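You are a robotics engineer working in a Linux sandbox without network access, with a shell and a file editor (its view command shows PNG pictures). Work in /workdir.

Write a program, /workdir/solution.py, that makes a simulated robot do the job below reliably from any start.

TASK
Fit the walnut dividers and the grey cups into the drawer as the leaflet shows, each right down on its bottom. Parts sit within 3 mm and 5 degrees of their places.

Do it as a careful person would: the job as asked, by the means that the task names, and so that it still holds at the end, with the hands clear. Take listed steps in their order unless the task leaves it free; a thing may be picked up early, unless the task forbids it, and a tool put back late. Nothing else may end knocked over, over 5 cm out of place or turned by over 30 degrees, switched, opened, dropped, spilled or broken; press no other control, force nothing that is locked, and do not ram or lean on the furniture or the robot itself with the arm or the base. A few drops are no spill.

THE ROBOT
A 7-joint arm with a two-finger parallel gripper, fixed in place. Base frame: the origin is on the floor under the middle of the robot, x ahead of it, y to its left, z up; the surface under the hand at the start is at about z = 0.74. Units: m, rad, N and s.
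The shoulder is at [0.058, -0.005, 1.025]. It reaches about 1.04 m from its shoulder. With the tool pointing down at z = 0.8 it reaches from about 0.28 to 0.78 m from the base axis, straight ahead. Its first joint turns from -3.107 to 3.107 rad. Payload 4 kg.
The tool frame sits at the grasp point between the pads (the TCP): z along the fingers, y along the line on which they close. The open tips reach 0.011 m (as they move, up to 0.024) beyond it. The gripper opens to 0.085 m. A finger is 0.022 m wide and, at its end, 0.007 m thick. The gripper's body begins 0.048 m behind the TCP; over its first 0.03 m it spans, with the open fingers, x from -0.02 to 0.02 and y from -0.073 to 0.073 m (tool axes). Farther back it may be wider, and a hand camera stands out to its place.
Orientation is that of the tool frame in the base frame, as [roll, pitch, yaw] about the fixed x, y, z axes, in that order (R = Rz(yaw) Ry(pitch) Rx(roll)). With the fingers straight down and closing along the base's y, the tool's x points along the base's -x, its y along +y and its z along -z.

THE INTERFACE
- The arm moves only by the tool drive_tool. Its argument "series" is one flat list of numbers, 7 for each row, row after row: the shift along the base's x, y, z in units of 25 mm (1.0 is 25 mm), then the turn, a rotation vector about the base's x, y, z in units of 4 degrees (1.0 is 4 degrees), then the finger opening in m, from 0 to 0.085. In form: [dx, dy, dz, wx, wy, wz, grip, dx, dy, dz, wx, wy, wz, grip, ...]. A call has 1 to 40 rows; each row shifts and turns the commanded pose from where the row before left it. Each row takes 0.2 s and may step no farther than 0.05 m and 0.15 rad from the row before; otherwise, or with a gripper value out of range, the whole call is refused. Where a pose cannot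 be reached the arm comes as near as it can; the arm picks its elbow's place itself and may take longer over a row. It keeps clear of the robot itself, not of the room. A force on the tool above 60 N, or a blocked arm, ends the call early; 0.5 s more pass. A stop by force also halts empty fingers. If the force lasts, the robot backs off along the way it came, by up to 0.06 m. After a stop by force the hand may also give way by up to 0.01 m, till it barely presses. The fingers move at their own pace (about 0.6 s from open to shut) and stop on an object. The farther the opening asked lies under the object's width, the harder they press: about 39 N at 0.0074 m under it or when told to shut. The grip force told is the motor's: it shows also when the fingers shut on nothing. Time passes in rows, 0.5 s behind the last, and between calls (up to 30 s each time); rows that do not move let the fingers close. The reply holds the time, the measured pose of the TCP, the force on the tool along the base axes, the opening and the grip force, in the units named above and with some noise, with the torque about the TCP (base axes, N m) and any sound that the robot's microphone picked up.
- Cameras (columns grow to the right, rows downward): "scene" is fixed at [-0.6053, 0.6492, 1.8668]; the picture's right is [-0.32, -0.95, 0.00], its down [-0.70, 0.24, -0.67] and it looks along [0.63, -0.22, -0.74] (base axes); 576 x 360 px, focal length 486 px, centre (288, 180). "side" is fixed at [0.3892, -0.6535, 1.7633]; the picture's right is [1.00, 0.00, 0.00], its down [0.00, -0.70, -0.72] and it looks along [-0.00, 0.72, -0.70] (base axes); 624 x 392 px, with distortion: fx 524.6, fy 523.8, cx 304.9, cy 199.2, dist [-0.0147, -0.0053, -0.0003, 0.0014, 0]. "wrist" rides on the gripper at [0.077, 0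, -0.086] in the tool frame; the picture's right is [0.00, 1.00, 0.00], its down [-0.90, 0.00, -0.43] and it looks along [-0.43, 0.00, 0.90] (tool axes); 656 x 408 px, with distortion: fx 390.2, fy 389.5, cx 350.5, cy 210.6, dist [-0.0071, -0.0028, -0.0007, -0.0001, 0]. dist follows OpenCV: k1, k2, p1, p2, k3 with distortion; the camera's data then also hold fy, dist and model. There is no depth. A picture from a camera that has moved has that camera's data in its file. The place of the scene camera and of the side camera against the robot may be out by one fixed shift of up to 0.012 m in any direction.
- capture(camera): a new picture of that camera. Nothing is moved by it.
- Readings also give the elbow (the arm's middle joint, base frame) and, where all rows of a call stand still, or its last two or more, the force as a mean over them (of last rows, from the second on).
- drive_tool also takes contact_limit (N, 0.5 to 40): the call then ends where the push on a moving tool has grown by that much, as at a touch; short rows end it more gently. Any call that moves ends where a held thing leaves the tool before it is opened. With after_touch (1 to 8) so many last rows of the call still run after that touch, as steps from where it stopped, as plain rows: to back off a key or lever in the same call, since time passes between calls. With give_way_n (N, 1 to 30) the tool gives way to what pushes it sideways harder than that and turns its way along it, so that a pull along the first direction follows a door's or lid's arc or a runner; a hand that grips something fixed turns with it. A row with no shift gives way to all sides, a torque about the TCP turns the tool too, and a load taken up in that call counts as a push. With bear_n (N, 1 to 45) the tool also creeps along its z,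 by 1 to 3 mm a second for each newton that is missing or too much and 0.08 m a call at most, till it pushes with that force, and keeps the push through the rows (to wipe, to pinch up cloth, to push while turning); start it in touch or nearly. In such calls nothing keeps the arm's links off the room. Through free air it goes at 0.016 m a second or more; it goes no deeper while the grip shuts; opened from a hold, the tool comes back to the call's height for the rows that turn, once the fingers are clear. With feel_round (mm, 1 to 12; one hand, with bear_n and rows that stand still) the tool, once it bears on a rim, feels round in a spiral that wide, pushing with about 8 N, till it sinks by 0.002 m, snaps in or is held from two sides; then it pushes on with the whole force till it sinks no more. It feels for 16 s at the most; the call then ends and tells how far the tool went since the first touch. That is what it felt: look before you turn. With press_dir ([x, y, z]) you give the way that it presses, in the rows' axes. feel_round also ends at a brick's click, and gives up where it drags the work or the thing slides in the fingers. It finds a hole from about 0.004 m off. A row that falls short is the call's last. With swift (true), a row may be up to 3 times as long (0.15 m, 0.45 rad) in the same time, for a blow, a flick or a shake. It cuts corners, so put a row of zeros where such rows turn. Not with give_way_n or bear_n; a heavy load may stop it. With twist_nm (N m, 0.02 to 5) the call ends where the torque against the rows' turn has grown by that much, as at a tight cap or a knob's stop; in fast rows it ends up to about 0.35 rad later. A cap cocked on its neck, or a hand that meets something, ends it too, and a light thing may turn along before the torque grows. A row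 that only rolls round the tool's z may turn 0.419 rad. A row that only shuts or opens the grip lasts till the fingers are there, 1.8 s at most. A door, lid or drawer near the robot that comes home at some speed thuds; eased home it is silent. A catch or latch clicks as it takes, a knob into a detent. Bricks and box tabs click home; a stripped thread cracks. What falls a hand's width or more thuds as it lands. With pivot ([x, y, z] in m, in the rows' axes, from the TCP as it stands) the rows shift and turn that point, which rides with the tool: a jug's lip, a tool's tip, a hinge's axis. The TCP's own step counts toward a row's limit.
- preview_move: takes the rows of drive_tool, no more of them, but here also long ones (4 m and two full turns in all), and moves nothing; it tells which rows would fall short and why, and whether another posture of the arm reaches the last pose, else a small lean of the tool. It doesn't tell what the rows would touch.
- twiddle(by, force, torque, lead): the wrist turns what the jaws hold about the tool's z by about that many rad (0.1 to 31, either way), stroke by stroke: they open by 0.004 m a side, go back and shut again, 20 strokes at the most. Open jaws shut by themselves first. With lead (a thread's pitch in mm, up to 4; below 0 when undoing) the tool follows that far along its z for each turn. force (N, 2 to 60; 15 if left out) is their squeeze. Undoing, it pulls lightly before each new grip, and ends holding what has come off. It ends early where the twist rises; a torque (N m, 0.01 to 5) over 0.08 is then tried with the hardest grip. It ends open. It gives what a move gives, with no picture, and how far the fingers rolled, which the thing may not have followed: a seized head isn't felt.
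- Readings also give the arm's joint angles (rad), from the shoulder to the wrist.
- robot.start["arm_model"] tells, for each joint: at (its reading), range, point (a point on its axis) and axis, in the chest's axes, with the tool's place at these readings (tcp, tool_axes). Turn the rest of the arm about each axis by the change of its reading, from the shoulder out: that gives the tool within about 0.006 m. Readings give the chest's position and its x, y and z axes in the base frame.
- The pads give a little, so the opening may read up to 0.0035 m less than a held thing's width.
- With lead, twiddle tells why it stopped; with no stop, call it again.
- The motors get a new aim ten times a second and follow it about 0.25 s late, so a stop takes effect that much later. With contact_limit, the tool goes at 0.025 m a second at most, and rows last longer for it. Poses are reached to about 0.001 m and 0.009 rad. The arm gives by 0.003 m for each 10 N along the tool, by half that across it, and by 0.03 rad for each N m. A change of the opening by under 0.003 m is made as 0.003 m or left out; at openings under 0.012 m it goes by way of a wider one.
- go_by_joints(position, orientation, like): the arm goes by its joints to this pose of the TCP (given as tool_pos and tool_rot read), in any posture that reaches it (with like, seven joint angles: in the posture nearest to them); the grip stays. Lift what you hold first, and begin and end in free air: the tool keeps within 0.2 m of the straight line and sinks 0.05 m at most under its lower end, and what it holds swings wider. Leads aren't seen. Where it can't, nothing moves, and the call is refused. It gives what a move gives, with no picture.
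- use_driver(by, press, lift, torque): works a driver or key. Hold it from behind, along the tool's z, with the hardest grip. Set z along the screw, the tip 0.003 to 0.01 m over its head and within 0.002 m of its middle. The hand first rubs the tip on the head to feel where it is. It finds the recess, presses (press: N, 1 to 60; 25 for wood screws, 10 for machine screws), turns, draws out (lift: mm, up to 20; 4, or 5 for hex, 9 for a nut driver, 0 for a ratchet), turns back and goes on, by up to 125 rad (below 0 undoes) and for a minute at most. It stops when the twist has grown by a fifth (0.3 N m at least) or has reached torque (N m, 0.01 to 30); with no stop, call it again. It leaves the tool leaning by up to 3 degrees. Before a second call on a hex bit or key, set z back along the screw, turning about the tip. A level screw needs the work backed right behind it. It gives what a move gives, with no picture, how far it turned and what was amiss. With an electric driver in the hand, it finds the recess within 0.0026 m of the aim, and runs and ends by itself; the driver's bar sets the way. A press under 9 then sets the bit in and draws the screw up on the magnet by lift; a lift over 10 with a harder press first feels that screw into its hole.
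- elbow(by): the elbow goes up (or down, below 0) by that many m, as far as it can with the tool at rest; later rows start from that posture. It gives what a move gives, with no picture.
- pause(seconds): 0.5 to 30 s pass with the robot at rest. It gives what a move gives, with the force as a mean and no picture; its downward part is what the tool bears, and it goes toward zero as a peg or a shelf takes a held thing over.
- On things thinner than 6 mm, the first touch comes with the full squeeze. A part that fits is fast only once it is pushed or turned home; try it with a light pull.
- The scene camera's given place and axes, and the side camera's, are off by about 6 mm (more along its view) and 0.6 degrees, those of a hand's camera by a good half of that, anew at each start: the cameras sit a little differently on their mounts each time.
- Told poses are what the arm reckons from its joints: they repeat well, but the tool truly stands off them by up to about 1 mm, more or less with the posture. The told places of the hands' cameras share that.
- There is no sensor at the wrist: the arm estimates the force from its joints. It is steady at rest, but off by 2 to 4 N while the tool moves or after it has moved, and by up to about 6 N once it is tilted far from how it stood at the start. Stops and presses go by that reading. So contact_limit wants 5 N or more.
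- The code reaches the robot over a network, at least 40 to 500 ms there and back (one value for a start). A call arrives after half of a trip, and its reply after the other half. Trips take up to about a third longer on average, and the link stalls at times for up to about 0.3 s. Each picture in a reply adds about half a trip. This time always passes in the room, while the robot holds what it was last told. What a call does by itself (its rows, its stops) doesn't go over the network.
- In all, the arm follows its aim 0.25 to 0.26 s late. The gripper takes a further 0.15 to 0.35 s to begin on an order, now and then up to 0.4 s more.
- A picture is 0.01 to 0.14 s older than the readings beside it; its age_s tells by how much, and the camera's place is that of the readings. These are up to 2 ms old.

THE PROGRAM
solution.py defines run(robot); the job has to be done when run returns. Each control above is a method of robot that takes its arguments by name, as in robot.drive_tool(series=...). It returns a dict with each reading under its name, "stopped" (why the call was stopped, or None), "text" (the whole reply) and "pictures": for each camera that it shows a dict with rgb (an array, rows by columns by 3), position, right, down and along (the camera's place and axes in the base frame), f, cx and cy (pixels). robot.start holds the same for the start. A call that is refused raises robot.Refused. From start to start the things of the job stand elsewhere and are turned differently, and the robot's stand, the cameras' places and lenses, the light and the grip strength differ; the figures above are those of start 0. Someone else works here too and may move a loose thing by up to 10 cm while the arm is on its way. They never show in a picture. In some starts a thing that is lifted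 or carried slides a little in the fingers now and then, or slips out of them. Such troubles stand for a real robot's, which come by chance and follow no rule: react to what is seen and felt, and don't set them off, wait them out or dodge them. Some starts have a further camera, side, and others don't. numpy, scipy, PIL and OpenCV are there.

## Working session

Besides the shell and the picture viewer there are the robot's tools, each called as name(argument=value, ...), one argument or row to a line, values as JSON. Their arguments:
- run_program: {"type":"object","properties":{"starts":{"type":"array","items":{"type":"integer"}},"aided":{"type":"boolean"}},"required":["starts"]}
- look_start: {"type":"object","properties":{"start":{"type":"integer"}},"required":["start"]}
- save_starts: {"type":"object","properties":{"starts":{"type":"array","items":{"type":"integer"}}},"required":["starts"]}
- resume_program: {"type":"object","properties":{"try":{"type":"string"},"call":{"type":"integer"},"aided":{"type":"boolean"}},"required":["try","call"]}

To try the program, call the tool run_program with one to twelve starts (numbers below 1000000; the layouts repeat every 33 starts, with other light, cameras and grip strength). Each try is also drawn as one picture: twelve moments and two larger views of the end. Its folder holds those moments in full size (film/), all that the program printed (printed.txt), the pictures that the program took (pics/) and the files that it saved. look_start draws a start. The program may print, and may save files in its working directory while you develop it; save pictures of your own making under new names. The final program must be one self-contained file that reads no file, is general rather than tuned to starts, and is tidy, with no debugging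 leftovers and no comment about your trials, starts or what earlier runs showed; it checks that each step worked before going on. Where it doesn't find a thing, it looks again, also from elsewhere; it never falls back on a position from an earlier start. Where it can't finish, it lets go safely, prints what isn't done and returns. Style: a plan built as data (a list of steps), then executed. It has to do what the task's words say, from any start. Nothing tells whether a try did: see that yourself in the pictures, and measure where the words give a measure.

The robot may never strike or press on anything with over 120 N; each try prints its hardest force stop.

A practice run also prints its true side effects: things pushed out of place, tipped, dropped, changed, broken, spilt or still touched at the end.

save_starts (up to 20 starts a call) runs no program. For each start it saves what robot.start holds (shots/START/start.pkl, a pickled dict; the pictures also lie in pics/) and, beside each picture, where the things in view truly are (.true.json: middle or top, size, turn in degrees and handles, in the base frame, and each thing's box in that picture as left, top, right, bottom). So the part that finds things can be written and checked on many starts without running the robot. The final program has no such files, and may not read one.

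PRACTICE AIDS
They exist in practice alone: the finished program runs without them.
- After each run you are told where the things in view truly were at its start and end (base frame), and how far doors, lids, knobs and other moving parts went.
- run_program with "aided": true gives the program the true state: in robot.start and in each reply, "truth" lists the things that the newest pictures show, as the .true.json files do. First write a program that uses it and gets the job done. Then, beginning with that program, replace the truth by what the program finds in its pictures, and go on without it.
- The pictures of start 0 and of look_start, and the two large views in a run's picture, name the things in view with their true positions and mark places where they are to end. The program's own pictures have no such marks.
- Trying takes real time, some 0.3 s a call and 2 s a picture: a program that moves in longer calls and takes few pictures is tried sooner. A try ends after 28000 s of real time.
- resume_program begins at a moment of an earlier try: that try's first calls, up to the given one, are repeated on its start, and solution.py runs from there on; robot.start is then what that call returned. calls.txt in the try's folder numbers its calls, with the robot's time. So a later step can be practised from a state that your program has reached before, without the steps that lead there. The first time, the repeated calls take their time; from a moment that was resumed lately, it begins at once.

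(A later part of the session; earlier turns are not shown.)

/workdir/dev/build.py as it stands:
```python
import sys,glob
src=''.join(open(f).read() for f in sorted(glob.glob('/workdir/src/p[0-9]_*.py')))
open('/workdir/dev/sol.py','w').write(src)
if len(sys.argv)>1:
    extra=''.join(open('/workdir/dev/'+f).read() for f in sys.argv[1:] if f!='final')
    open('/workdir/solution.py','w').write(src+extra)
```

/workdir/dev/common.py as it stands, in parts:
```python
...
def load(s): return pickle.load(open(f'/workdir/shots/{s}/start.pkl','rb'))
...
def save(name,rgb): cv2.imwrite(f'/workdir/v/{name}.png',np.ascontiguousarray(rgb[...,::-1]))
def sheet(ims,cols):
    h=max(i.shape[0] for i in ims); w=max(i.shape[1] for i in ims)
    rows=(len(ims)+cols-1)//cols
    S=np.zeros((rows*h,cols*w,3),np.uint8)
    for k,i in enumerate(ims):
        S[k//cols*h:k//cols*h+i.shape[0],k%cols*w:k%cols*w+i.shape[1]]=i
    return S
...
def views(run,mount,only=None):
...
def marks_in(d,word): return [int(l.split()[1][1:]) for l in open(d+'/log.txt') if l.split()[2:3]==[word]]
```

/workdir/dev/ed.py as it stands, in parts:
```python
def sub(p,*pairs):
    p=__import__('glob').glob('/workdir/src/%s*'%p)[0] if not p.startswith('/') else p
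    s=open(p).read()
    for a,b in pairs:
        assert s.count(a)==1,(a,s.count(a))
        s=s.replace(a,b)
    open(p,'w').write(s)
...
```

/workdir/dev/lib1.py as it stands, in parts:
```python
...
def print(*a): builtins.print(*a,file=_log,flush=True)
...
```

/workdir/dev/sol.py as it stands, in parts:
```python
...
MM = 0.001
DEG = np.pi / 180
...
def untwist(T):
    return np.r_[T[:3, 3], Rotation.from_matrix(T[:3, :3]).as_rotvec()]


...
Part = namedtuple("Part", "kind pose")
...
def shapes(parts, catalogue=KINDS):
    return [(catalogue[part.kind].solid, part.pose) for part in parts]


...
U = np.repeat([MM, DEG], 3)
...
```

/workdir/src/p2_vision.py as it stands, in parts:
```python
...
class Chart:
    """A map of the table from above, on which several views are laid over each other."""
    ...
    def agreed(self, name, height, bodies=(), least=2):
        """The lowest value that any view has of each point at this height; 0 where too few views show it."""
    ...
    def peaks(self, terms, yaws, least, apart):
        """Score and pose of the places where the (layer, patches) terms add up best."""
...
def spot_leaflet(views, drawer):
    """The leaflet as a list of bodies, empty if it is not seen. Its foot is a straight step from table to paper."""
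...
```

```bash
cd /workdir; cat src/p2_vision.py
```

```text
# ---------------------------------------------------------------------------------- pictures

def ramp(values, low, high):
    return np.clip((values - low) / (high - low), 0, 1).astype(np.float32)


def camera_pose(picture):
    T = pose(*picture["position"])
    T[:3, :3] = Rotation.from_matrix(np.c_[picture["right"], picture["down"], picture["along"]]).as_matrix()
    return T


class View:
    """A picture with its camera. For the hand camera, the fingers are masked out."""

    def __init__(self, picture, tool=None, mount=None, opening=None):
        self.image = cv2.GaussianBlur(np.asarray(picture["rgb"], np.float32), (0, 0), 0.7)
        self.camera = camera_pose(picture) if tool is None else tool @ mount
        self.focal = np.array([picture["f"], picture.get("fy", picture["f"])])
        self.centre = np.array([picture["cx"], picture["cy"]]) - 0.5
        self.lens = np.asarray(picture.get("dist", np.zeros(5)), float)
        self.tool, self.opening = tool, opening
        self.free = np.ones(self.image.shape[:2], np.uint8)
        if tool is not None:
            for box in finger_boxes(opening):
                outline = cv2.convexHull(self.project(carry(tool, lattice(*box))).round().astype(np.int32))
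                cv2.fillConvexPoly(self.free, outline, 0)
        self.free = cv2.erode(self.free, np.ones((9, 9), np.uint8), borderValue=0)

    def project(self, points):
        seen = carry(inv(self.camera), points)
        x, y = np.clip(seen[:, :2] / np.maximum(seen[:, 2:], MM), -2, 2).T
        k1, k2, p1, p2, k3 = self.lens
        r = np.minimum(x * x + y * y, 2)
        bend = 1 + r * (k1 + r * (k2 + r * k3))
        return self.centre + self.focal * np.c_[x * bend + 2 * p1 * x * y + p2 * (r + 2 * x * x),
                                                y * bend + 2 * p2 * x * y + p1 * (r + 2 * y * y)]

    def shows(self, points, bodies=()):
        """Which of the points are in the picture, behind neither a finger nor one of the bodies."""
        shown = self.read(self.free, points) > 0
        for solid, T in bodies:
            shown[shown] = ~solid.hides(carry(inv(T), self.camera[:3, 3]), carry(inv(T), points[shown]))
        return shown

    def rays(self):
        """The directions of every fourth pixel, rows by columns by 3."""
        rows, columns = (np.arange(1.5, size, 4) for size in self.free.shape)
        matrix = np.r_[np.c_[np.diag(self.focal), self.centre], [[0, 0, 1]]]
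        flat = cv2.undistortPoints(lattice(rows, columns)[:, None, ::-1].copy(), matrix, self.lens)[:, 0]
        rays = np.c_[flat, np.ones(len(flat))] @ self.camera[:3, :3].T
        return (rays / norm(rays, axis=1)[:, None]).reshape(len(rows), -1, 3)

    def ranges(self, bodies):
        """How far those rays run before they meet one of the bodies."""
        rays = self.rays()
        hits = [solid.entry(carry(inv(T), self.camera[:3, 3]), rays.reshape(-1, 3) @ T[:3, :3]) for solid, T in bodies]
        return np.min(hits + [np.full(rays[..., 0].size, 9.0)], axis=0).reshape(rays.shape[:2])

    def read(self, layer, points):
        pixels = (self.project(points) + 0.5) * layer.shape[1] / self.free.shape[1]
        pixels = np.clip(pixels.astype(int), 0, np.array(layer.shape[1::-1]) - 1)
        return layer[pixels[:, 1], pixels[:, 0]]

    def layer(self, name):
        """How much each pixel looks like walnut, pale wood, paper or the dark inside of a cup: 0 to 1."""
        logs = np.log(self.image + 6)
        red, yellow, light = logs[..., 0] - logs[..., 1], logs[..., 1] - logs[..., 2], self.image[..., 1]
        grey = (abs(red) < 0.22) & (-0.3 < yellow) & (yellow < 0.17) & (light > 90)
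        if grey.mean() > 0.05:                      # whatever the cast, wood is yellower than the table
            grey &= yellow < np.percentile(yellow[grey], 20) + 0.08
            red, yellow = red - np.median(red[grey]), yellow - np.median(yellow[grey])
            light = light / np.percentile(light[grey], 30)
        else:
            light = light / 160
        walnut = ramp(red - 0.45 * yellow, 0.05, 0.13) * ramp(yellow, 0.0, 0.08)
        return {"walnut": walnut, "walnut top": walnut * ramp(light, -0.6, 0.8),
                "pale": ramp(yellow, 0.04, 0.12) * ramp(red, -0.04, 0.0) * (1 - walnut),
                "paper": ramp(light, 0.8, 2) * ramp(yellow, 0.2, 0.14),
                "dark": ramp(light, 0.75, 0.3) * ramp(red, 0.16, 0.08) * ramp(yellow, 0.2, 0.1)}[name]

    def grain(self):
        """The direction of the edges round each pixel, as a complex number with the doubled angle."""
        down, right = np.gradient(self.image, axis=(0, 1))
        field = ((down - 1j * right) ** 2).sum(2)
        return gaussian_filter(field / (abs(field) + 15), 3) * self.free

    def edge_offsets(self, pixels, normals, reach):
        """How far along its normal the nearest clear edge is from each pixel, and its contrast."""
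        steps = np.arange(-reach - 1, reach + 1.25, 0.5)
        profile = 0
        for aside in (-1.5, 0, 1.5):
            at = (pixels + aside * normals[:, ::-1] * (1, -1))[:, None] + steps[:, None] * normals[:, None]
            profile = profile + cv2.remap(self.image, at.astype(np.float32), None, cv2.INTER_CUBIC,
                                          borderMode=cv2.BORDER_REPLICATE) / 3
        slope = norm(profile[:, 2:] - profile[:, :-2], axis=2)
        before, here, after, steps = slope[:, :-2], slope[:, 1:-1], slope[:, 2:], steps[2:-2]
        peaks = here * ((here >= before) & (here > after))
        best = np.arange(len(pixels)), (np.sqrt(peaks) * np.exp(-(steps / reach) ** 2)).argmax(1)
        fine = 0.25 * (before - after)[best] / np.minimum((before - 2 * here + after)[best], -1e-6)
        return steps[best[1]] + np.clip(fine, -0.5, 0.5), peaks[best]


# ---------------------------------------------------------------- fitting shapes to pictures

Fit = namedtuple("Fit", "pose match count information")


def outline(view, solid, T, others=()):
    """The visible edge points of a body, with their pixels, normals and edge numbers."""
    ends = view.project(carry(T, solid.edges.reshape(-1, 3))).reshape(-1, 2, 2)
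    lengths = norm(ends[:, 1] - ends[:, 0], axis=1)
    points, along, edge = solid.edge_points(np.clip(lengths / 3.5, 0, 30 + lengths / 10).astype(int))
    shown = view.shows(carry(T, points), [(solid, T), *others])
    points, along, edge = points[shown], along[shown], edge[shown]
    pixels = view.project(carry(T, points))
    ahead = view.project(carry(T, points + along * MM)) - pixels
    normals = ahead[:, ::-1] * (-1, 1) / np.maximum(norm(ahead, axis=1), 1e-9)[:, None]

    eye = carry(inv(T), view.camera[:3, 3])
    aside = np.cross(points - eye, along)
    aside *= 0.02 * MM / np.maximum(norm(aside, axis=1), 1e-9)[:, None]
    outer = ~(solid.hides(eye, eye + 3 * (points + aside - eye)) & solid.hides(eye, eye + 3 * (points - aside - eye)))
    clear = np.ones(len(points), bool)
    a, b = cKDTree(pixels).query_pairs(4, output_type="ndarray").T
    gaps = abs(((pixels[a] - pixels[b]) * normals[a]).sum(1))
    crowded = (edge[a] != edge[b]) & (abs((normals[a] * normals[b]).sum(1)) > 0.8) & (0.3 < gaps) & (gaps < 3)
    for one, other in ((a, b), (b, a)):
        clear[one[crowded & (outer[other] | ~outer[one])]] = False
    return points[clear], pixels[clear], normals[clear], edge[clear]


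def fit(views, solid, guess, doubt, others=(), reaches=(6, 4, 3, 2, 2), start=None, pivot=np.eye(4)):
    """Moves a body till its edges lie on the pictures' edges.

    doubt: how far the guess may be off along and about the axes of the body's pivot, in mm and degrees.
    The match is the share of the visible edges that have an edge of the picture on them.
    """
    prior = np.diag((np.array(doubt) * np.repeat([MM, DEG], 3)) ** -2.0)
    placed = lambda six: guess @ about(pivot, twist(six))
    six = np.zeros(6) if start is None else untwist(inv(guess @ pivot) @ start @ pivot)
    match, count, information = 0.0, 0, np.zeros((6, 6))
    for reach in reaches:
        slopes, gaps, weights, edges = [], [], [], []
        for number, view in enumerate(views):
            points, pixels, normals, edge = outline(view, solid, placed(six), others)
            if len(points):
                offsets, contrast = view.edge_offsets(pixels, normals, reach)
                moved = [view.project(carry(placed(six + d), points)) for d in 1e-5 * np.eye(6)]
                slopes.append(np.stack([((m - pixels) * normals).sum(1) / 1e-5 for m in moved], 1))
                gaps.append(offsets)
                weights.append(ramp(contrast, 2.5, 9))
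                edges.append(edge + number * len(solid.edges))
        if not slopes:
            return Fit(guess, 0.0, 0, information)
        slopes, gaps, weights, edges = map(np.concatenate, (slopes, gaps, weights, edges))
        members = np.unique(edges)[:, None] == edges
        both, step = np.c_[slopes, gaps], np.zeros(6)
        for width in np.array([1.5, 1, 0.7, 0.5, 0.5, 0.5]) * reach / 1.3:
            # Each point is off by its own noise, and each edge as a whole by its bevel and blur.
            trust = weights / (1 + ((gaps - slopes @ step) / width) ** 2) ** 2 / 0.5 ** 2
            sums = (members * trust) @ both
            normal = (both.T * trust) @ both - (sums.T / (members @ trust + 0.25 ** -2)) @ sums
            information = normal[:6, :6]
            step = np.linalg.solve(information + prior, normal[:6, 6] - prior @ six)
        six = six + step
        met = (abs(gaps - slopes @ step) < 1) & (weights > 0.15)
        match = np.average(met, weights=np.bincount(edges)[edges] ** -0.5)
        count = len(gaps)
    return Fit(placed(six), float(match), count, information)


def search(views, solid, guess, doubt, others=(), span=6 * MM, pivot=np.eye(4)):
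    """The best of several fits that start from places round the guess."""
    fits = [fit(views, solid, guess, doubt, others, (7, 5, 3), guess @ pose(x, y), pivot)
            for x, y in lattice((0, -span, span), (0, -span, span))]
    return fit(views, solid, guess, doubt, others, (3, 2, 2), max(fits, key=lambda f: f.match).pose, pivot)


def calibrate(views, fits):
    """The correction to the camera's seat on the hand, and the drawer's pose, from several views of the drawer."""
    def misfit(x):
        drawer = fits[0].pose @ twist(x[6:])
        terms = [x[:6] / np.repeat([5 * MM, 0.5 * DEG], 3), drawer[2, :2] / (0.05 * DEG),
                 [(drawer[2, 3] - TABLE_Z) / (0.7 * MM)]]
        for view, found in zip(views, fits):
            in_camera = inv(view.camera) @ found.pose
            own = inv(found.information + np.eye(6))
            move = np.stack([untwist(about(in_camera, twist(d))) / 1e-6 for d in 1e-6 * np.eye(6)], 1)
            spread = move @ own @ move.T + np.diag(np.repeat([0.4 * MM, 0.05 * DEG], 3) ** 2)
            error = untwist(inv(view.camera @ twist(x[:6])) @ drawer @ inv(in_camera))
            terms.append(np.linalg.solve(np.linalg.cholesky(spread), error))
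        return np.concatenate(terms)

    x = least_squares(misfit, np.zeros(12), x_scale=MM, loss="soft_l1", f_scale=2).x
    return twist(x[:6]), fits[0].pose @ twist(x[6:])


# ----------------------------------------------------------------------- searching the table

class Chart:
    """A map of the table from above, on which several views are laid over each other."""

    def __init__(self, views, frame, xs, ys, cell):
        self.views, self.frame, self.cell = views, frame, cell
        self.xs, self.ys = np.arange(*xs, cell), np.arange(*ys, cell)

    def agreed(self, name, height, bodies=(), least=2):
        """The lowest value that any view has of each point at this height; 0 where too few views show it."""
        points = carry(self.frame, lattice(self.xs, self.ys, [height]))
        lowest, counts = np.ones(len(points), np.float32), np.zeros(len(points), int)
        for view in self.views:
            shown = view.shows(points, bodies)
            lowest[shown] = np.minimum(lowest[shown], view.read(view.layer(name), points[shown]))
            counts += shown
        return (lowest * (counts >= least)).reshape(len(self.xs), len(self.ys))

    def sample(self, layer, points):
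        cells = (carry(inv(self.frame), points)[:, :2] - (self.xs[0], self.ys[0])) / self.cell
        return map_coordinates(layer, cells.T, order=1)

    def score(self, layer, patches, yaw):
        """At each cell, the weighted sum of the layer's means over patches (weight, boxes in mm)."""
        half = int(max(np.hypot(*np.abs(np.reshape(b, (2, 2))).max(1)) for _, boxes in patches for b in boxes)
                   * MM / self.cell) + 1
        offsets = np.arange(-half, half + 1) * self.cell / MM
        x, y = carry(pose(yaw=-yaw), lattice(offsets, offsets, [0])).T[:2]
        soft = self.cell / MM
        kernel = 0
        for weight, boxes in patches:
            cover = sum(ramp(np.minimum.reduce([x - x0, x1 - x, y - y0, y1 - y]), -soft / 2, soft / 2)
                        for x0, x1, y0, y1 in boxes)
            kernel = kernel + weight * cover / cover.sum()
        return cv2.filter2D(layer, -1, kernel.reshape(len(offsets), -1), borderType=cv2.BORDER_CONSTANT)

    def peaks(self, terms, yaws, least, apart):
        """Score and pose of the places where the (layer, patches) terms add up best."""
        best, turn = np.full((len(self.xs), len(self.ys)), -9, np.float32), 0
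        for yaw in yaws:
            total = sum(self.score(layer, patches, yaw) for layer, patches in terms)
            best, turn = np.maximum(best, total), np.where(total > best, yaw, turn)
        found = []
        while best.max() > least and len(found) < 100:
            i, j = np.unravel_index(best.argmax(), best.shape)
            found.append((best[i, j], self.frame @ pose(self.xs[i], self.ys[j], 0, turn[i, j])))
            best[np.hypot(self.xs[:, None] - self.xs[i], self.ys - self.ys[j]) < apart] = -9
        return found


def frame_boxes(x, y, width):
    """The four sides of a rectangle's border, from its inner half-sizes."""
    return [(-x, x, y, y + width), (-x, x, -y - width, -y), (x, x + width, -y, y), (-x - width, -x, -y, y)]


def spot_drawer(views):
    """The rough pose of the best match for a pale rim with a walnut front, or None."""
    chart = Chart(views, pose(z=TABLE_Z), (-0.3, 1.0), (-0.9, 0.9), 5 * MM)
    rim = [(1, frame_boxes(195, 99, 12)), (-1, [(-140, 140, -45, 45)]), (-0.5, frame_boxes(213, 117, 10))]
    front = [(0.7, [(207, 226, -120, 120)]), (-0.3, [(232, 245, -120, 120)])]
    terms = [(chart.agreed("pale", WALL, least=1), rim), (chart.agreed("walnut", FRONT - 5 * MM, least=1), front)]
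    found = chart.peaks(terms, np.arange(0, 360, 3) * DEG, 0.5, 0.2)
    return next((T for _, T in found if 0.25 < norm(T[:2, 3] - SHOULDER[:2]) < 0.8), None)


def trace(chart, layer, T, least):
    """Pose and length of the straight strip of a layer that runs through about this pose."""
    along, strips = np.arange(-200, 201) * 2 * MM, []
    for turn in np.arange(-7, 7.1, 0.5) * DEG:
        line = T @ pose(yaw=turn)
        profile = chart.sample(layer, carry(line, lattice(along, (-MM, MM), [0]))).reshape(-1, 2).mean(1)
        pieces, _ = label(binary_closing(profile > least, np.ones(7)))
        piece = (pieces == pieces[200]) & (pieces > 0)
        if piece.any():
            strips.append((profile[piece].sum(), line @ pose(along[piece].mean()), np.ptp(along[piece])))
    return max(strips, key=lambda strip: strip[0], default=(0, T, 0))[1:]


def notch_tone(views, T, bodies=()):
    """How solid a long divider at this pose looks where its notches should be. Its grooves leave a bright web."""
    ys, zs = ((-1, 0, 1), [44]) if T[2, 2] > 0.9 else ([0], (30, 34, 38, 42))
    points = carry(T, lattice((65, 67, 131, 133), ys, zs) * MM)
    tones = [view.read(view.layer("walnut top"), points)[view.shows(points, bodies)] for view in views]
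    return np.concatenate([[1]] + tones).mean()


def corner_tone(views, solid, T, bodies):
    """How much like walnut a standing divider's least likely corner looks. That tells a shift along its length."""
    corners = solid.middle + lattice((-1, 1), [0], (-1, 1)) * (solid.size / 2 - 3 * MM)
    patches = [carry(T, corner + lattice((-MM, MM), (-MM, 0, MM), [0])) for corner in corners]
    return min((view.read(view.layer("walnut"), points).mean() for view in views for points in patches
                if view.shows(points, bodies).all()), default=1)


def hollowness(views, T, bodies=()):
    """How clearly a cup at this pose shows slanting inner edges in its mouth: about 1 if that is out of sight."""
    points, values = carry(T, lattice(np.arange(-23.5, 24), np.arange(-23.5, 24), [58]) * MM), []
    for view in views:
        ray = view.camera[:3, 3] - points.mean(0)
        facing = ray @ T[:3, 2] / norm(ray)
        if facing > 0.15 and view.shows(points, bodies).mean() > 0.9:
            shades = np.log(view.read(view.image, points).mean(1) + 6).reshape(8, 6, 8, 6).mean((1, 3))
            values.append((shades - shades.mean(0) - shades.mean(1)[:, None]).std() * facing / 0.018)
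    return max(values, default=1)


def nearest_views(views, solid, T):
    corners = carry(T, lattice(*solid.bounds))
    return sorted(views, key=lambda v: norm(v.camera[:3, 3] - T[:3, 3]) - v.shows(corners).sum())[:3]


def surroundings(views, drawer):
    """A chart of the table, and which of its cells lie outside the drawer."""
    chart = Chart(views, drawer, (-0.7, 0.64), (-0.22, 0.4), 2 * MM)
    x, y = chart.xs[:, None], chart.ys
    return chart, (abs(x - 0.012) > 0.224) | (abs(y) > 0.114 + 0.018 * (x > 0.19))


def spot_parts(views, drawer):
    """The dividers and cups that stand round the drawer, the surest first."""
    chart, outside = surroundings(views, drawer)
    tops, hollows = chart.agreed("walnut top", 8 * MM + PLATE) * outside, chart.agreed("dark", 56 * MM) * outside
    ridge = [(1, [(-28, 28, -2, 2)]), (-1, [(-28, 28, 8, 12), (-28, 28, -12, -8)])]
    square = [(1, [(-24, 24, -24, 24)]), (-1, frame_boxes(30, 30, 6))]
    rough = [Part("cup", T) for _, T in chart.peaks([(hollows, square)], np.arange(0, 90, 3) * DEG, 0.45, 0.05)]
    for score, T in chart.peaks([(tops, ridge)], np.arange(0, 180, 5) * DEG, 0.12, 0.025):
        if all(KINDS[p.kind].solid.distance(carry(inv(p.pose), T[None, :3, 3] + [0, 0, 0.02])) > 0.012 for p in rough):
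            T, length = trace(chart, tops, T, 0.3 * score)
            rough += [Part(name, raised(T, kind.foot)) for name, kind in KINDS.items()
                      if name != "cup" and abs(length - kind.solid.size[0]) < 20 * MM]
    found = []
    for part in rough:
        solid = KINDS[part.kind].solid
        others = [(DRAWER, drawer)] + shapes(p for p in rough if p is not part)
        near = nearest_views(views, solid, part.pose)
        best = fit(near, solid, part.pose, (4, 3, 0.5, 0.2, 0.2, 3), others, (5, 4, 3, 2, 2))
        if best.match > (0.35 if part.kind == "cup" else 0.6) and in_work_area(best.pose[:3, 3], drawer, np.inf):
            ways = best.pose @ solid.turnings("C2" if part.kind == "long divider" else "C1")
            found.append((best.match, Part(part.kind, min(ways, key=lambda T: notch_tone(near, T)))))
            note("    spot", part.kind, best.match, carry(inv(drawer), best.pose[:3, 3])[:2] / MM)
    return [part for _, part in sorted(found, key=lambda one: -one[0])]


def spot_blocks(views, drawer, parts):
    """The slotted blocks, each named after the dividers that it takes."""
    chart, outside = surroundings(views, drawer)
    tops, found = chart.agreed("pale", 22 * MM, shapes(parts), 1) * outside, []
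    for name, (solid, _, count) in BLOCKS.items():
        x, y = solid.bounds[:2, 1] / MM
        patches = [(1, [(-x, x, -y, y)]), (-1, frame_boxes(x + 2, y + 2, 8))]
        fits = [fit(nearest_views(views, solid, T), solid, T, (5, 5, 0.3, 0.1, 0.1, 4),
                    [(DRAWER, drawer)] + shapes(parts), (7, 5, 4, 3, 2, 2))
                for _, T in chart.peaks([(tops, patches)], np.arange(0, 180, 4) * DEG, 0.3, 0.06)[:8]
                if all(norm(T[:2, 3] - block.pose[:2, 3]) > 0.065 for block in found)]
        found += [Part(name, f.pose) for f in sorted(fits, key=lambda f: -f.match)[:count] if f.match > 0.6]
    return found


def spot_leaflet(views, drawer):
    """The leaflet as a list of bodies, empty if it is not seen. Its foot is a straight step from table to paper."""
    chart = Chart(views, drawer, (-0.4, 0.4), (0.2, 0.39), 2 * MM)
    foot = [(1, [(-210, 210, 0, 6)]), (-1, [(-210, 210, -6, 0)])]
    found = chart.peaks([(chart.agreed("paper", 0, least=1), foot)], np.arange(-12, 12.1, 0.5) * DEG, 0.1, 0.03)
    note("leaflet", [(score, untwist(inv(drawer) @ T)[[0, 1, 5]] / U[[0, 1, 5]]) for score, T in found if (inv(drawer) @ T)[1, 3] > 0.25][:1])
    return [(LEAFLET, T @ rolled(-28 * DEG)) for _, T in found if (inv(drawer) @ T)[1, 3] > 0.25][:1]


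def in_work_area(points, drawer, front=0.17):
    """Which points lie round the drawer: no farther before it than this, and short of the leaflet behind it."""
    x, y, _ = np.moveaxis(carry(inv(drawer), points), -1, 0)
    return (abs(x) < 0.63) & (-front < y) & (y < np.where(abs(x) < 0.34, 0.3, 0.37))


def edge_score(view, grain, ranges, size, middles, axes):
    """For each of many boxes of one size, how well its visible edges lie along the picture's grain."""
    signs = np.repeat([edge for edge in lattice(*[(-1, 0, 1)] * 3) if abs(edge).sum() == 2], 6, 0)
    wire = (signs / 2 + (signs == 0) * np.tile(np.linspace(-0.4, 0.4, 6), 12)[:, None]) * size
    points, ahead = ((middles[:, None] + np.einsum("nij,mj->nmi", axes, v)).reshape(-1, 3)
                     for v in (wire, wire + MM * (signs == 0)))
    eye = view.camera[:3, 3]
    shown = (np.einsum("ni,nij->nj", eye - middles, axes)[:, None] * signs > size / 2).any(2).ravel()
    shown &= norm(points - eye, axis=1) < view.read(ranges, points) + 3 * MM
    angles = np.angle((view.project(ahead) - view.project(points)) @ (1, 1j))
    return (shown * (view.read(grain, points) * np.exp(-2j * angles)).real).reshape(-1, len(signs)).sum(1)


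def spot_fallen(views, drawer, name, bodies, alike, hint=None):
    """The fit of a part that lies or leans anyhow, or None.

    Its silhouette has to cover the pixels of its colour that the bodies of like colour leave unexplained,
    and its edges have to lie along those of the pictures.
    """
    solid, maps, strays = KINDS[name].solid, [], []
    for view in views:
        eye, rays = view.camera[:3, 3], view.rays()
        inside = in_work_area(eye + rays * (TABLE_Z - eye[2]) / rays[..., 2:], drawer)
        colour, free = (cv2.resize(layer.astype(np.float32), rays.shape[1::-1], interpolation=cv2.INTER_AREA)
                        for layer in (view.layer("dark" if name == "cup" else "walnut"), view.free))
        unexplained = inside & (minimum_filter(view.ranges(alike), 3) > 2)
        value = np.minimum(2 * colour - 1, unexplained) * (free > 0.99)
        maps.append((view, value, view.ranges(bodies), view.grain()))
        spots = rays[minimum_filter(value, 2) > 0.3]
        if len(spots):
            pairs = spots[RANDOM.integers(len(spots), size=(len(spots) // 2 + 100, 2))]
            levels = TABLE_Z + RANDOM.uniform(0, 0.07, (len(pairs), 1, 1))
            strays.append(eye + pairs * (levels - eye[2]) / pairs[..., 2:])
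    if not strays:
        return None

    faces = np.eye(3)[RANDOM.choice(3, 300, p=1 / solid.size / sum(1 / solid.size))] * RANDOM.choice((-1, 1), (300, 1))
    skin = np.where(faces, faces / 2, RANDOM.uniform(-0.5, 0.5, faces.shape)) * solid.size

    def cover(middles, turns):
        axes = turns.as_matrix()
        points, normals = (np.einsum("nij,mj->nmi", axes, v) for v in (skin, faces))
        points = points + middles[:, None]
        total = -10.0 * (points[..., 2] < TABLE_Z - 2 * MM).sum(1)
        for view, value, ranges, grain in maps:
            near = view.shows(middles) | view.shows(points[:, 0])
            rays, flat = view.camera[:3, 3] - points[near], points[near].reshape(-1, 3)
            lengths = norm(rays, axis=2)
            facing = np.maximum((rays * normals[near]).sum(2), 0) / lengths
            shown = lengths < view.read(ranges, flat).reshape(lengths.shape) + 3 * MM
            if name == "cup":                       # only its mouth and its upright sides are darker than the table
                facing *= np.maximum(1 - abs(normals[near, :, 2]), faces[:, 2]) / 3
            total[near] += (facing * shown * view.read(value, flat).reshape(lengths.shape)).sum(1)
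            total[near] += edge_score(view, grain, ranges, solid.size, middles[near], axes[near])
        return total

    pairs = RANDOM.permutation(np.concatenate(strays))[:3000]
    middles, along = pairs.mean(1), pairs[:, 1] - pairs[:, 0]
    turns = Rotation.from_euler("xz", np.c_[RANDOM.uniform(0, np.pi, len(pairs)), np.arctan2(along[:, 1], along[:, 0])])
    for spread in np.geomspace(1, 0.06, 30):
        best = np.resize(np.argsort(-cover(middles, turns))[:60], 420)
        steps = spread * RANDOM.normal(size=(420, 6)) * (np.arange(420) >= 60)[:, None] * RANDOM.random((420, 1))
        middles = middles[best] + turns[best].apply(steps[:, :3] * (0.01 + 0.1 * solid.size))
        turns = turns[best] * Rotation.from_rotvec(steps[:, 3:] * 0.03 / solid.size[[2, 0, 0]])

    centre, flips = pose(*solid.middle), solid.turnings("T" if name == "cup" else "D2")
    nudges = {"long divider": [pose(x * MM) for x in (0, -10, 10, -20, 20)],
              "short divider": [pose(x * MM, 0, z * MM) @ pitched(turn * DEG)
                                for x, z, turn in lattice((0, -10, 10), (0, -10, 10), (0, 45, 90, 135))]}
    guesses = [twist(np.r_[middles[0], turns[0].as_rotvec()]) @ nudge @ inv(centre) @ flip
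               for flip in flips[:1 if name == "short divider" else None] for nudge in nudges.get(name, [np.eye(4)])]
    near = nearest_views(views, solid, guesses[0])
    fits = [fit(near, solid, guess, (4, 4, 4, 8, 4, 4), bodies, (7, 5, 3, 2), pivot=centre)
            for guess in guesses + [hint] * (hint is not None)]
    best = max(fits, key=lambda f: f.match * f.count ** 0.5).pose
    ways = [T for T in best @ flips if T[2, 2] > -0.9]
    if name == "long divider":
        best = min(ways, key=lambda T: notch_tone(near, T, bodies))
    if name == "cup":                               # where the mouth is in doubt, not the same face is tried each time
        best = max(ways, key=lambda T: hollowness(near, T, bodies) * RANDOM.uniform(0.7, 1))
    found = fit(near, solid, best, (4, 4, 4, 8, 4, 4), bodies, (3, 2, 2), pivot=centre)
    note("fallen", name, found.match, found.count, cover(middles[:1], turns[:1]), untwist(inv(drawer) @ found.pose @ centre) / U)
    return found
```

```bash
cd /workdir; cat src/p3_arm.py; cat dev/ed.py; cat dev/t30.py
```

```text
# ----------------------------------------------------------------------------------- the arm

CARRY = 0.91                # a height of the TCP at which a held part clears the drawer


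class Trouble(Exception):
    """A step did not work."""


def azimuth(T):
    return np.arctan2(*(T[:2, 3] - SHOULDER[:2])[::-1])


def heading(T):
    """The tool's turn about the vertical, whatever its lean."""
    _, _, z, w = Rotation.from_matrix((T @ inv(FINGERS_DOWN))[:3, :3]).as_quat()
    return 2 * np.arctan2(z, w)


def roll(T):
    """About what the last joint reads at this pose."""
    return wrap(heading(T) - azimuth(T))


def stretch(T):
    """From the shoulder to the wrist at this pose of the tool."""
    return norm(carry(T, WRIST) - SHOULDER)


def wrist_angles(T):
    """About what the last two joints read at this pose, with the elbow straight up."""
    wrist, far = carry(T, WRIST), min(stretch(T), UPPER_ARM + FOREARM - MM)
    dip = np.arccos((FOREARM ** 2 + far ** 2 - UPPER_ARM ** 2) / (2 * FOREARM * far))
    forearm = pose(yaw=azimuth(pose(*wrist))) @ pitched(dip + np.arccos((wrist[2] - SHOULDER[2]) / stretch(T)))
    x, y, z = (inv(forearm) @ T)[2, :3]
    return np.arccos(z), roll(T) + wrap(np.arctan2(y, x) - roll(T))


def leaned(T, point, angle):
    """The pose turned about a point, so that the wrist comes toward the robot."""
    return about(pose(*point, azimuth(pose(*point))), pitched(-angle)) @ T


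def within_reach(T, point, limit=0.72, nearest=0.0):
    """The pose, leaned about a point no more than it takes to have the wrist neither too far nor too near."""
    def excess(option):
        return max(0, stretch(option) - limit, nearest - norm((carry(option, WRIST) - SHOULDER)[:2]))

    way = 1 if stretch(T) > limit else -1
    return min((leaned(T, point, way * angle) for angle in np.arange(0, 60, 0.5) * DEG), key=excess) if excess(T) else T


def between(a, b, share):
    T = np.eye(4)
    T[:3, :3] = twist(untwist(b @ inv(a)) * share)[:3, :3] @ a[:3, :3]
    T[:3, 3] = a[:3, 3] + share * (b[:3, 3] - a[:3, 3])
    return T


def difference(a, b):
    """The shift and the turn, in the base's axes, that lead from pose a to pose b."""
    return np.r_[b[:3, 3] - a[:3, 3], untwist(b @ inv(a))[3:]]


def rows_for(a, b, step):
    change = difference(a, b)
    return int(np.ceil(max(norm(change[:3]) / step, norm(change[3:]) / 0.13, 1e-6)))


class Arm:
    """Moves the tool to poses, and keeps track of the pose that the arm was last told."""

    def __init__(self, robot):
        self.robot = robot
        self.read(robot.start)
        self.aim, self.grip = self.tool, WIDE_OPEN
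        self.mount = inv(self.tool) @ camera_pose(robot.start["pictures"]["wrist"])

    def read(self, reply):
        self.tool = pose(*reply["tool_pos"])
        self.tool[:3, :3] = Rotation.from_euler("xyz", reply["tool_rot"]).as_matrix()
        self.force, self.squeeze = np.array(reply["wrist_force"]), reply["grasp_force"]
        self.opening, self.joints = reply["opening"], reply["joint angles"]
        self.short = next((reply[name] for name in reply if name.startswith("out of reach")), None)
        self.stopped = reply["stopped"] or self.short

    def drive(self, poses, **options):
        """One row for each pose. Tells whether all of them ran."""
        swings = 0
        while poses:
            way = [self.aim] + poses[:40]
            series = [float(v) for a, b in zip(way, way[1:])
                      for v in (*difference(a, b) / np.repeat([25 * MM, 4 * DEG], 3), self.grip)]
            self.read(self.robot.drive_tool(series=series, **options))
            if not self.stopped:
                self.aim, poses = way[-1], poses[40:]
                continue
            row = int(np.clip(int((re.findall(r"row (\d+)", self.stopped) or [1])[0]), 1, len(way) - 1))
            self.aim = self.tool
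            if "row's line" in self.stopped:
                line, gone = way[row][:3, 3] - way[row - 1][:3, 3], self.tool[:3, 3] - way[row - 1][:3, 3]
                self.aim = between(way[row - 1], way[row], np.clip(gone @ line / (line @ line + 1e-12), 0, 1))
                self.aim[2, 3] = self.tool[2, 3]
            cramped = "robot's body" in self.stopped
            if not (cramped or self.short) or swings == 4:
                return False
            swings += 1
            self.read(self.robot.elbow(by=-0.04 if cramped and self.joints[2] * self.joints[0] < 0 else 0.1))
            self.aim = self.tool
            poses = self.rows_to(way[row], 0.02) + poses[row:]
        return True

    def glide(self, poses):
        """Drives through free air and comes to rest."""
        if not self.drive(poses + poses[-1:]):
            raise Trouble(f"the arm was stopped on its way: {self.stopped}")

    def anchor(self, like=None):
        """Tells the arm its aim as a whole pose, since stops leave the sum of the rows in doubt."""
        angles = Rotation.from_matrix(self.aim[:3, :3]).as_euler("xyz")
        with suppress(self.robot.Refused):
            self.read(self.robot.go_by_joints(position=self.aim[:3, 3].tolist(), orientation=angles.tolist(),
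                                              like=like or self.joints))

    def set_elbow(self, target):
        """Keeps the elbow from drifting aside, and leans it away from the mast for work on the far left."""
        side, (_, shoulder, swing, elbow, _, wrist, last) = azimuth(self.aim), self.joints
        lean = float(np.clip(max(side, azimuth(target)) - 60 * DEG, 0, 0.6))
        if abs(swing + lean) > 0.3 or shoulder < 0:
            self.travel(raised(self.aim, max(0, CARRY - self.aim[2, 3])))
            self.anchor([side - lean, abs(shoulder), -lean, elbow, 0, wrist, last + wrap(roll(self.aim) - last)])

    def rows_to(self, target, step):
        count = rows_for(self.aim, target, step)
        return [between(self.aim, target, (n + 1) / count) for n in range(count)]

    def line(self, target, step=0.025, rest=0, **options):
        return self.drive(self.rows_to(target, step) + [target] * rest, **options)

        self.grip = opening
        self.drive([self.aim] * 2)

    def travel(self, target, height=0.0, step=0.04):
        """Rises to the height, swings round the robot without winding up the wrist, and comes down."""
        ends = [raised(T, max(0, height - T[2, 3])) for T in (self.aim, target)]
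        ends = [T if stretch(T) < 0.728 else within_reach(T, T[:3, 3], 0.728) for T in ends]
        rolls = [self.joints[6] + wrap(roll(ends[0]) - self.joints[6]), roll(ends[1])]
        polar = np.array([[azimuth(T), norm(T[:2, 3] - SHOULDER[:2]), T[2, 3], r] for T, r in zip(ends, rolls)])
        leans = [pose(yaw=-heading(T)) @ T for T in ends]
        fine = [between(self.aim, ends[0], s) for s in np.linspace(0, 1, 20)]
        for share in np.linspace(0, 1, 200):
            side, radius, z, turn = polar[0] + share * (polar[1] - polar[0])
            T = pose(yaw=side + turn) @ between(*leans, share)
            T[:3, 3] = SHOULDER[0] + radius * np.cos(side), SHOULDER[1] + radius * np.sin(side), z
            fine.append(pose(*(SHOULDER - carry(T, WRIST))[:2] * max(0, 1 - 0.728 / stretch(T))) @ T)
        fine += [between(ends[1], target, s) for s in np.linspace(0, 1, 20)]
        changes = np.array([difference(a, b) for a, b in zip(fine, fine[1:])])
        way = np.r_[0, np.cumsum(np.maximum(norm(changes[:, :3], axis=1) / step, norm(changes[:, 3:], axis=1) / 0.14))]
        count = int(way[-1]) + 3
        speeds = np.minimum.reduce([np.ones(count), np.arange(1, count + 1) / 3, np.arange(count, 0, -1) / 3])
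        marks = np.interp(np.cumsum(speeds) / speeds.sum() * way[-1], way, np.arange(len(fine)))
        poses = [between(fine[int(m)], fine[min(int(m) + 1, len(fine) - 1)], m % 1) for m in marks[:-1]]
        self.glide(poses + [target])

    def viewpoint(self, point, distance, like, up=8 * DEG):
        """The tool's pose, turned like the given one, for a picture that has the point so far up."""
        T = pose(*-like[:3, 3]) @ like
        T[:3, 3] = point - carry(T @ self.mount, distance * np.array([0, -np.sin(up), np.cos(up)]))
        return within_reach(T, point, 0.70, 0.36)

    def look(self):
        return View(self.robot.capture(camera="wrist")["pictures"]["wrist"], self.tool, self.mount, self.opening)

    def look_from(self, target):
        self.set_elbow(target)
        try:
            self.travel(target, CARRY)
        except Trouble:
            if not self.short:
                raise
        return self.look()
def sub(p,*pairs):
    p=__import__('glob').glob('/workdir/src/%s*'%p)[0] if not p.startswith('/') else p
    s=open(p).read()
    for a,b in pairs:
        assert s.count(a)==1,(a,s.count(a))
        s=s.replace(a,b)
    open(p,'w').write(s)
def between(p,a,b,new):
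    p=__import__('glob').glob('/workdir/src/%s*'%p)[0]
    s=open(p).read(); assert s.count(a)==1,(a,s.count(a)); i=s.index(a); j=s.index(b,i) if b else len(s)
    open(p,'w').write(s[:i]+new+s[j:])
from common import *
import sol,sys,time
from sol import *
sol.note=lambda *a: print('   ',*a)
def restore(run,i):
    d=glob.glob('/workdir/runs/%s*'%run)[0]; call,st,arm=pickle.load(open(d+'/marks.pkl','rb'))[i]
    job=Job.__new__(Job); job.__dict__.update(st); job.parts=[Part(*p) for p in st['parts']]; job.blocks=[Part(*p) for p in st['blocks']]; job.fallen=st['fallen'] and Part(*st['fallen']); job.done=PLAN[:st['done']]; job.filled=DRAWER; job.tried=[]; job.leaflet=[(LEAFLET,T) for T in st.get('leaflet_at',[])]
    for s in job.done: job.filled=job.filled.joined(KINDS[s.kind].solid,seat_of(s))
    return job
if __name__=='__main__':
  for run in ('029_start33','029_start37'):
    job=restore(run,-1)
    for k in range(2):
        t=time.time(); drag=choose_drag(job.fallen,job.bodies(False),shapes(job.blocks,BLOCKS))
        print(run,drag and (carry(inv(job.drawer),drag[0][:3,3])/MM,(np.array(drag[1])@job.drawer[:3,:3])[1:,:2].ravel()/MM),time.time()-t)
        job.parts=[p for p in job.parts if p.kind!='long divider']
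```

```bash
cd /workdir; sed -n 496,572p src/p4_job.py; cat dev/common.py; ls runs | tail -40; df -h /workdir | tail -1
```

```text
            yield pose(z=TABLE_Z, yaw=side) @ pose(0.5, yaw=-np.pi / 2)

    def find_drawer(self):
        """Gets a good picture of the drawer from right above it."""
        for rough in self.places_to_look():
            for _ in range(3):
                view = self.look_at(rough, 0, 0, 0.42)
                spotted = spot_drawer([view])
                if spotted is None:
                    break
                found = max((fit([view], self.filled, spotted @ pose(yaw=turn), (15, 10, 5, 0.5, 0.5, 3),
                                 reaches=(12, 10, 8, 6, 4, 3, 2)) for turn in (0, np.pi)), key=lambda f: f.match)
                note("drawer", found.match, untwist(found.pose) / MM)
                above, rough = norm(difference(rough, found.pose)) < 0.1, levelled(found.pose, TABLE_Z)
                if above and found.match > 0.65:
                    self.drawer = rough
                    return view, found
        raise Trouble("the drawer is nowhere to be seen")

    def calibrate(self):
        """Finds the drawer, and learns from it how the camera sits on the hand."""
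        for _ in range(3):
            views, fits = map(list, zip(self.find_drawer()))
            for x, y, facing in [(0.1, 0, 90), (0.1, 0, 180), (-0.1, 0, 90), (-0.1, 0, 0)]:
                views.append(self.look_at(self.drawer, x, y, 0.24, facing, 0))
                fits.append(search(views[-1:], DRAWER, fits[0].pose, (8, 8, 5, 0.5, 0.5, 1), span=8 * MM))
            if min(found.match for found in fits) > 0.55:
                correction, self.drawer = calibrate(views, fits)
                self.arm.mount = self.arm.mount @ correction
                note("calib", [(round(float(f.match), 2), f.count) for f in fits], untwist(correction) / U, untwist(self.drawer) / MM)
                return
        raise Trouble("the drawer cannot be made out")

    def survey(self):
        """Looks for the parts that stand on the table, each time from other places."""
        shift = 0.06 * np.array([np.sin(2.4 * self.surveys), np.cos(2.4 * self.surveys)]) * (self.surveys > 0)
        self.surveys, self.fresh = self.surveys + 1, True
        views = [self.look_at(self.drawer, *(point + shift), 0.40) for point in SURVEY]
        spotted = spot_parts(views, self.drawer)
        self.parts = [part for kind in KINDS for part in [p for p in spotted if p.kind == kind][:self.wanted(kind)]]
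        seen = spot_blocks(views, self.drawer, self.parts)
        self.blocks = seen + [old for old in self.blocks
                              if sum(new.kind == old.kind for new in seen) < BLOCKS[old.kind].count
                              and all(norm((old.pose - new.pose)[:2, 3]) > 0.06 for new in seen)]
        self.leaflet = self.leaflet or spot_leaflet(views, self.drawer)
        if self.doubted:
            self.forget(self.doubted)
        self.doubted = None
        note("survey", len(self.parts), len(self.blocks), [(p.kind[:2], *(carry(inv(self.drawer), p.pose[:3, 3])[:2] / MM).round().astype(int).tolist()) for p in self.parts])
        return views

    def forget(self, part):
        self.parts = [p for p in self.parts if p.kind != part.kind or norm(difference(p.pose, part.pose)[:2]) > 0.015]

    def remember(self, kind, T):
        """Takes a part for standing or for fallen, by its pose. A short divider may stand either way up."""
        if kind == "short divider":
            T = max(T @ KINDS[kind].solid.turnings("D2"), key=lambda way: way[2, 2])
        if T[2, 2] > 0.998:
            self.parts.append(Part(kind, levelled(T, T[2, 3])))
        else:
            self.fallen = Part(kind, T)

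    def spot_fallen(self, views, kind, hint=None):
        self.fallen = None
        known = self.parts + [Part(step.kind, self.drawer @ seat_of(step)) for step in self.done]
        alike = shapes(part for part in known if (part.kind == "cup") == (kind == "cup")) + [(BOARD, self.drawer)]
        found = spot_fallen(views, self.drawer, kind, self.bodies(), alike, hint)
        self.fallen = found and Part(kind, found.pose)
        return found

    def take_stock(self, kind):
        """Looks where everything is now, and for a fallen part if one of this kind is missing."""
        self.arm.grip, self.fallen = WIDE_OPEN, None
        views = [self.find_drawer()[0]] + self.survey()
        if sum(part.kind == kind for part in self.parts) < self.wanted(kind):
            self.spot_fallen(views + [self.look_at(self.drawer, *point, 0.40) for point in OUTSKIRTS], kind)
import pickle, json, glob, numpy as np, cv2
def load(s): return pickle.load(open(f'/workdir/shots/{s}/start.pkl','rb'))
def truth(s):
    out=[]
    for f in sorted(glob.glob(f'/workdir/shots/{s}/pics/*.true.json')):
        for t in json.load(open(f))['things']:
            if not any(t['name']==o['name'] and t['centre']==o['centre'] for o in out): out.append(t)
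    return out
def save(name,rgb): cv2.imwrite(f'/workdir/v/{name}.png',np.ascontiguousarray(rgb[...,::-1]))
def sheet(ims,cols):
    h=max(i.shape[0] for i in ims); w=max(i.shape[1] for i in ims)
    rows=(len(ims)+cols-1)//cols
    S=np.zeros((rows*h,cols*w,3),np.uint8)
    for k,i in enumerate(ims):
        S[k//cols*h:k//cols*h+i.shape[0],k%cols*w:k%cols*w+i.shape[1]]=i
    return S
np.set_printoptions(precision=2,suppress=True,linewidth=200)
def draw(view,items,k=1.5,mask=False):
    import sol
    im=np.clip(view.image,0,255).astype(np.uint8)
    if mask: im[view.free==0,1]=im[view.free==0,1]//2+100
    im=cv2.resize(im,None,fx=k,fy=k,interpolation=cv2.INTER_CUBIC)
    for i,(so,T) in enumerate(items):
        for u in sol.outline(view,so,T,items[:i]+items[i+1:])[1]: cv2.circle(im,tuple(np.round(((u+.5)*k-.5)*16).astype(int)),10,(0,0,255),-1,cv2.LINE_AA,4)
    return im
def record(run):
    d=glob.glob('/workdir/runs/%03d_*'%run)[0] if isinstance(run,int) else run
    st,rec=pickle.load(open(d+'/rec.pkl','rb'))
    return st,rec
def views(run,mount,only=None):
    import sol
    from scipy.spatial.transform import Rotation
    st,rec=record(run); last=st; out=[]
    for i,(n,k,rep) in enumerate(rec):
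        if 'tool_pos' in rep: last=rep
        if rep.get('pictures'):
            if only is not None and len(out)+1 not in only: out.append(None); continue
            c,p=list(rep['pictures'].items())[0]; p={**p,'rgb':cv2.imdecode(p['rgb'],1)}
            T=sol.pose(*last['tool_pos']); T[:3,:3]=Rotation.from_euler('xyz',last['tool_rot']).as_matrix()
            v=sol.View(p,T,mount,last['opening']) if c=='wrist' else sol.View(p); v.rgb=p['rgb']; v.call=i+1; v.truth=rep.get('truth'); out.append(v)
    return out
def setup(d):
    """calibrated mount and drawer pose of a recorded run, from its log"""
    import sol,re
    from scipy.spatial.transform import Rotation
    st,rec=record(d); T=sol.pose(*st['tool_pos']); T[:3,:3]=Rotation.from_euler('xyz',st['tool_rot']).as_matrix()
    l=[l for l in open(d+'/log.txt') if ' calib ' in l][0]; a,b=[np.array(x.split(),float) for x in re.findall(r'\[([-\d. ]+)\]',l)[-2:]]
    return np.linalg.inv(T)@sol.camera_pose(st['pictures']['wrist'])@sol.twist(a*sol.U),sol.twist(b*1e-3)
def marks_in(d,word): return [int(l.split()[1][1:]) for l in open(d+'/log.txt') if l.split()[2:3]==[word]]
039_start230
040_start334
040_start335
040_start337
040_start338
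040_start340
040_start341
040_start343
040_start344
040_start346
040_start347
040_start349
040_start350
041_start335
041_start347
041_start432
041_start435
041_start438
041_start441
041_start444
041_start447
041_start450
041_start453
042_start13
042_start15
042_start19
042_start29
042_start4
042_start7
043_start24
043_start25
043_start27
043_start29
044_start55
044_start56
044_start57
044_start58
044_start61
044_start64
045_start61
/dev/vda        252G   13G   69G  16% /
```

```bash
cd /workdir/dev; cp -r ../src ../src_045; python3 - <<'E'
from ed import *
sub('p2',('''def spot_leaflet(views, drawer):''','''def spot_leaflet(views, drawer, parts):'''),
('''    foot = [(1, [(-210, 210, 0, 6)]), (-1, [(-210, 210, -6, 0)])]
    found = chart.peaks([(chart.agreed("paper", 0, least=1), foot)], np.arange(-12, 12.1, 0.5) * DEG, 0.1, 0.03)
''','''    paper, foot = chart.agreed("paper", 0, shapes(parts), 1), [(1, [(-210, 210, 0, 6)]), (-1, [(-210, 210, -6, 0)])]
    found = chart.peaks([(paper, foot)], np.arange(-12, 12.1, 0.5) * DEG, 0.1, 0.03)
'''))
sub('p4',('spot_leaflet(views, self.drawer)','spot_leaflet(views, self.drawer, self.parts)'))
E
cat > t67.py <<'E'
from t30 import *
sol.note=lambda *a: out.extend(a[1]) if a[0]=='leaflet' else None
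for d in sorted(sum((glob.glob('/workdir/runs/%s*'%a) for a in sys.argv[1:]),[])):
    M=pickle.load(open(d+'/marks.pkl','rb')); D=M[0][1]['drawer']; p=marks_in(d,'survey')[0]
    vs=views(d,M[0][2]['mount'],{p-k for k in range(9)}); res=[]
    for parts in ([],[Part(*q) for q in M[0][1]['parts']]):
        out=[]; spot_leaflet(vs[p-9:p],D,parts); res.append('%.2f@%.0f,%.0f,%.1f'%(out[0][0],*out[0][1]) if out else '-')
    n=d.split('/')[-1]
    print(n,int(n.split('start')[1])%33,' '.join(res),flush=True)
E
python3 build.py; time python3 t67.py 038 039 041
```

```text
038_start156 24 0.21@-34,326,0.5 0.21@-34,326,0.5
038_start157 25 0.21@-88,284,-6.0 0.21@-88,284,-6.0
038_start158 26 0.22@-104,288,-3.5 0.22@-104,288,-3.5
038_start159 27 0.23@-122,304,-0.5 0.23@-122,304,-0.5
038_start160 28 0.20@64,304,0.5 0.20@64,304,0.5
038_start161 29 0.21@14,298,-5.0 0.21@14,298,-5.0
038_start162 30 0.19@-76,298,-4.5 0.19@-76,298,-4.5
038_start163 31 0.12@138,290,-0.5 0.12@138,290,-0.5
038_start164 32 0.30@-56,312,-2.0 0.30@-56,312,-2.0
038_start165 0 0.21@116,318,2.5 0.21@116,318,2.5
038_start166 1 0.17@78,338,1.5 0.17@78,338,1.5
038_start167 2 0.23@-62,312,-4.0 0.23@-62,312,-4.0
039_start201 3 0.24@126,316,2.5 0.24@126,316,2.5
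039_start204 6 0.19@28,294,-0.5 0.19@28,294,-0.5
039_start207 9 0.16@-38,298,4.5 0.16@-38,298,4.5
039_start210 12 0.15@-20,296,0.5 0.15@-20,296,0.5
039_start213 15 0.25@78,324,0.0 0.25@78,324,0.0
039_start216 18 0.24@-6,310,-4.5 0.24@-6,310,-4.5
039_start219 21 0.15@-18,304,3.5 0.15@-18,304,3.5
039_start222 24 0.23@-28,326,0.5 0.23@-28,326,0.5
039_start225 27 0.27@-122,304,-0.5 0.27@-122,304,-0.5
039_start228 30 0.18@-66,296,-5.0 0.18@-66,296,-5.0
039_start229 31 0.14@82,290,-1.0 0.14@82,290,-1.0
039_start230 32 0.29@-58,312,-2.5 0.29@-58,312,-2.5
041_start335 5 0.25@-32,300,6.0 0.25@-32,300,6.0
041_start347 17 0.19@-84,290,-3.5 0.19@-84,290,-3.5
041_start432 3 0.24@126,316,3.0 0.24@126,316,3.0
041_start435 6 0.20@22,296,-0.5 0.20@22,296,-0.5
041_start438 9 0.17@-28,300,4.0 0.17@-28,300,4.0
041_start441 12 0.14@-20,296,0.0 0.14@-20,296,0.0
041_start444 15 0.25@74,324,-0.0 0.25@74,324,-0.0
041_start447 18 0.23@-8,310,-4.5 0.23@-8,310,-4.5
041_start450 21 0.15@-16,304,3.5 0.15@-16,304,3.5
041_start453 24 0.24@-32,326,0.5 0.24@-32,326,0.5
real	0m42.842s
user	0m41.672s
sys	0m0.425s
```

```bash
cd /workdir/dev; cat > t68.py <<'E'
from t30 import *
sol.note=lambda *a: None
d=glob.glob('/workdir/runs/038_start166')[0]
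M=pickle.load(open(d+'/marks.pkl','rb')); D=M[0][1]['drawer']; ps=marks_in(d,'survey'); ims=[]
for p in ps[:2]:
    vs=views(d,M[0][2]['mount'],{p-k for k in range(9)})[p-9:p]
    chart=Chart(vs,D,(-0.4,0.4),(0.2,0.39),2*MM)
    for parts in ([],[Part(*q) for q in M[0][1]['parts']]):
        a=chart.agreed('paper',0,shapes(parts),1)
        ims.append(cv2.resize(np.dstack([(a.T[::-1]*255).astype(np.uint8)]*3),None,fx=2,fy=2))
        foot=[(1, [(-210, 210, 0, 6)]), (-1, [(-210, 210, -6, 0)])]
        print([(round(float(s),2),(untwist(inv(D)@T)[[0,1,5]]/U[[0,1,5]]).round().tolist()) for s,T in chart.peaks([(a,foot)],np.arange(-12,12.1,.5)*DEG,0.1,0.03)][:6])
save('lf2',sheet(ims,1))
E
python3 t68.py
```

```text
[(0.17, [78.0, 338.0, 2.0]), (0.17, [114.0, 340.0, 1.0]), (0.17, [146.0, 340.0, 2.0]), (0.16, [102.0, 268.0, -1.0]), (0.16, [132.0, 268.0, -1.0]), (0.16, [218.0, 266.0, -1.0])]
[(0.17, [78.0, 338.0, 2.0]), (0.17, [114.0, 340.0, 1.0]), (0.17, [146.0, 340.0, 2.0]), (0.16, [102.0, 268.0, -1.0]), (0.16, [132.0, 268.0, -1.0]), (0.16, [218.0, 266.0, -1.0])]
[(0.23, [108.0, 268.0, -1.0]), (0.22, [138.0, 268.0, -1.0]), (0.22, [78.0, 270.0, -1.0]), (0.21, [168.0, 268.0, -1.0]), (0.2, [48.0, 270.0, -1.0]), (0.2, [198.0, 268.0, -1.0])]
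[(0.23, [108.0, 268.0, -1.0]), (0.22, [138.0, 268.0, -1.0]), (0.22, [78.0, 270.0, -1.0]), (0.21, [168.0, 268.0, -1.0]), (0.2, [48.0, 270.0, -1.0]), (0.2, [198.0, 268.0, -1.0])]
```

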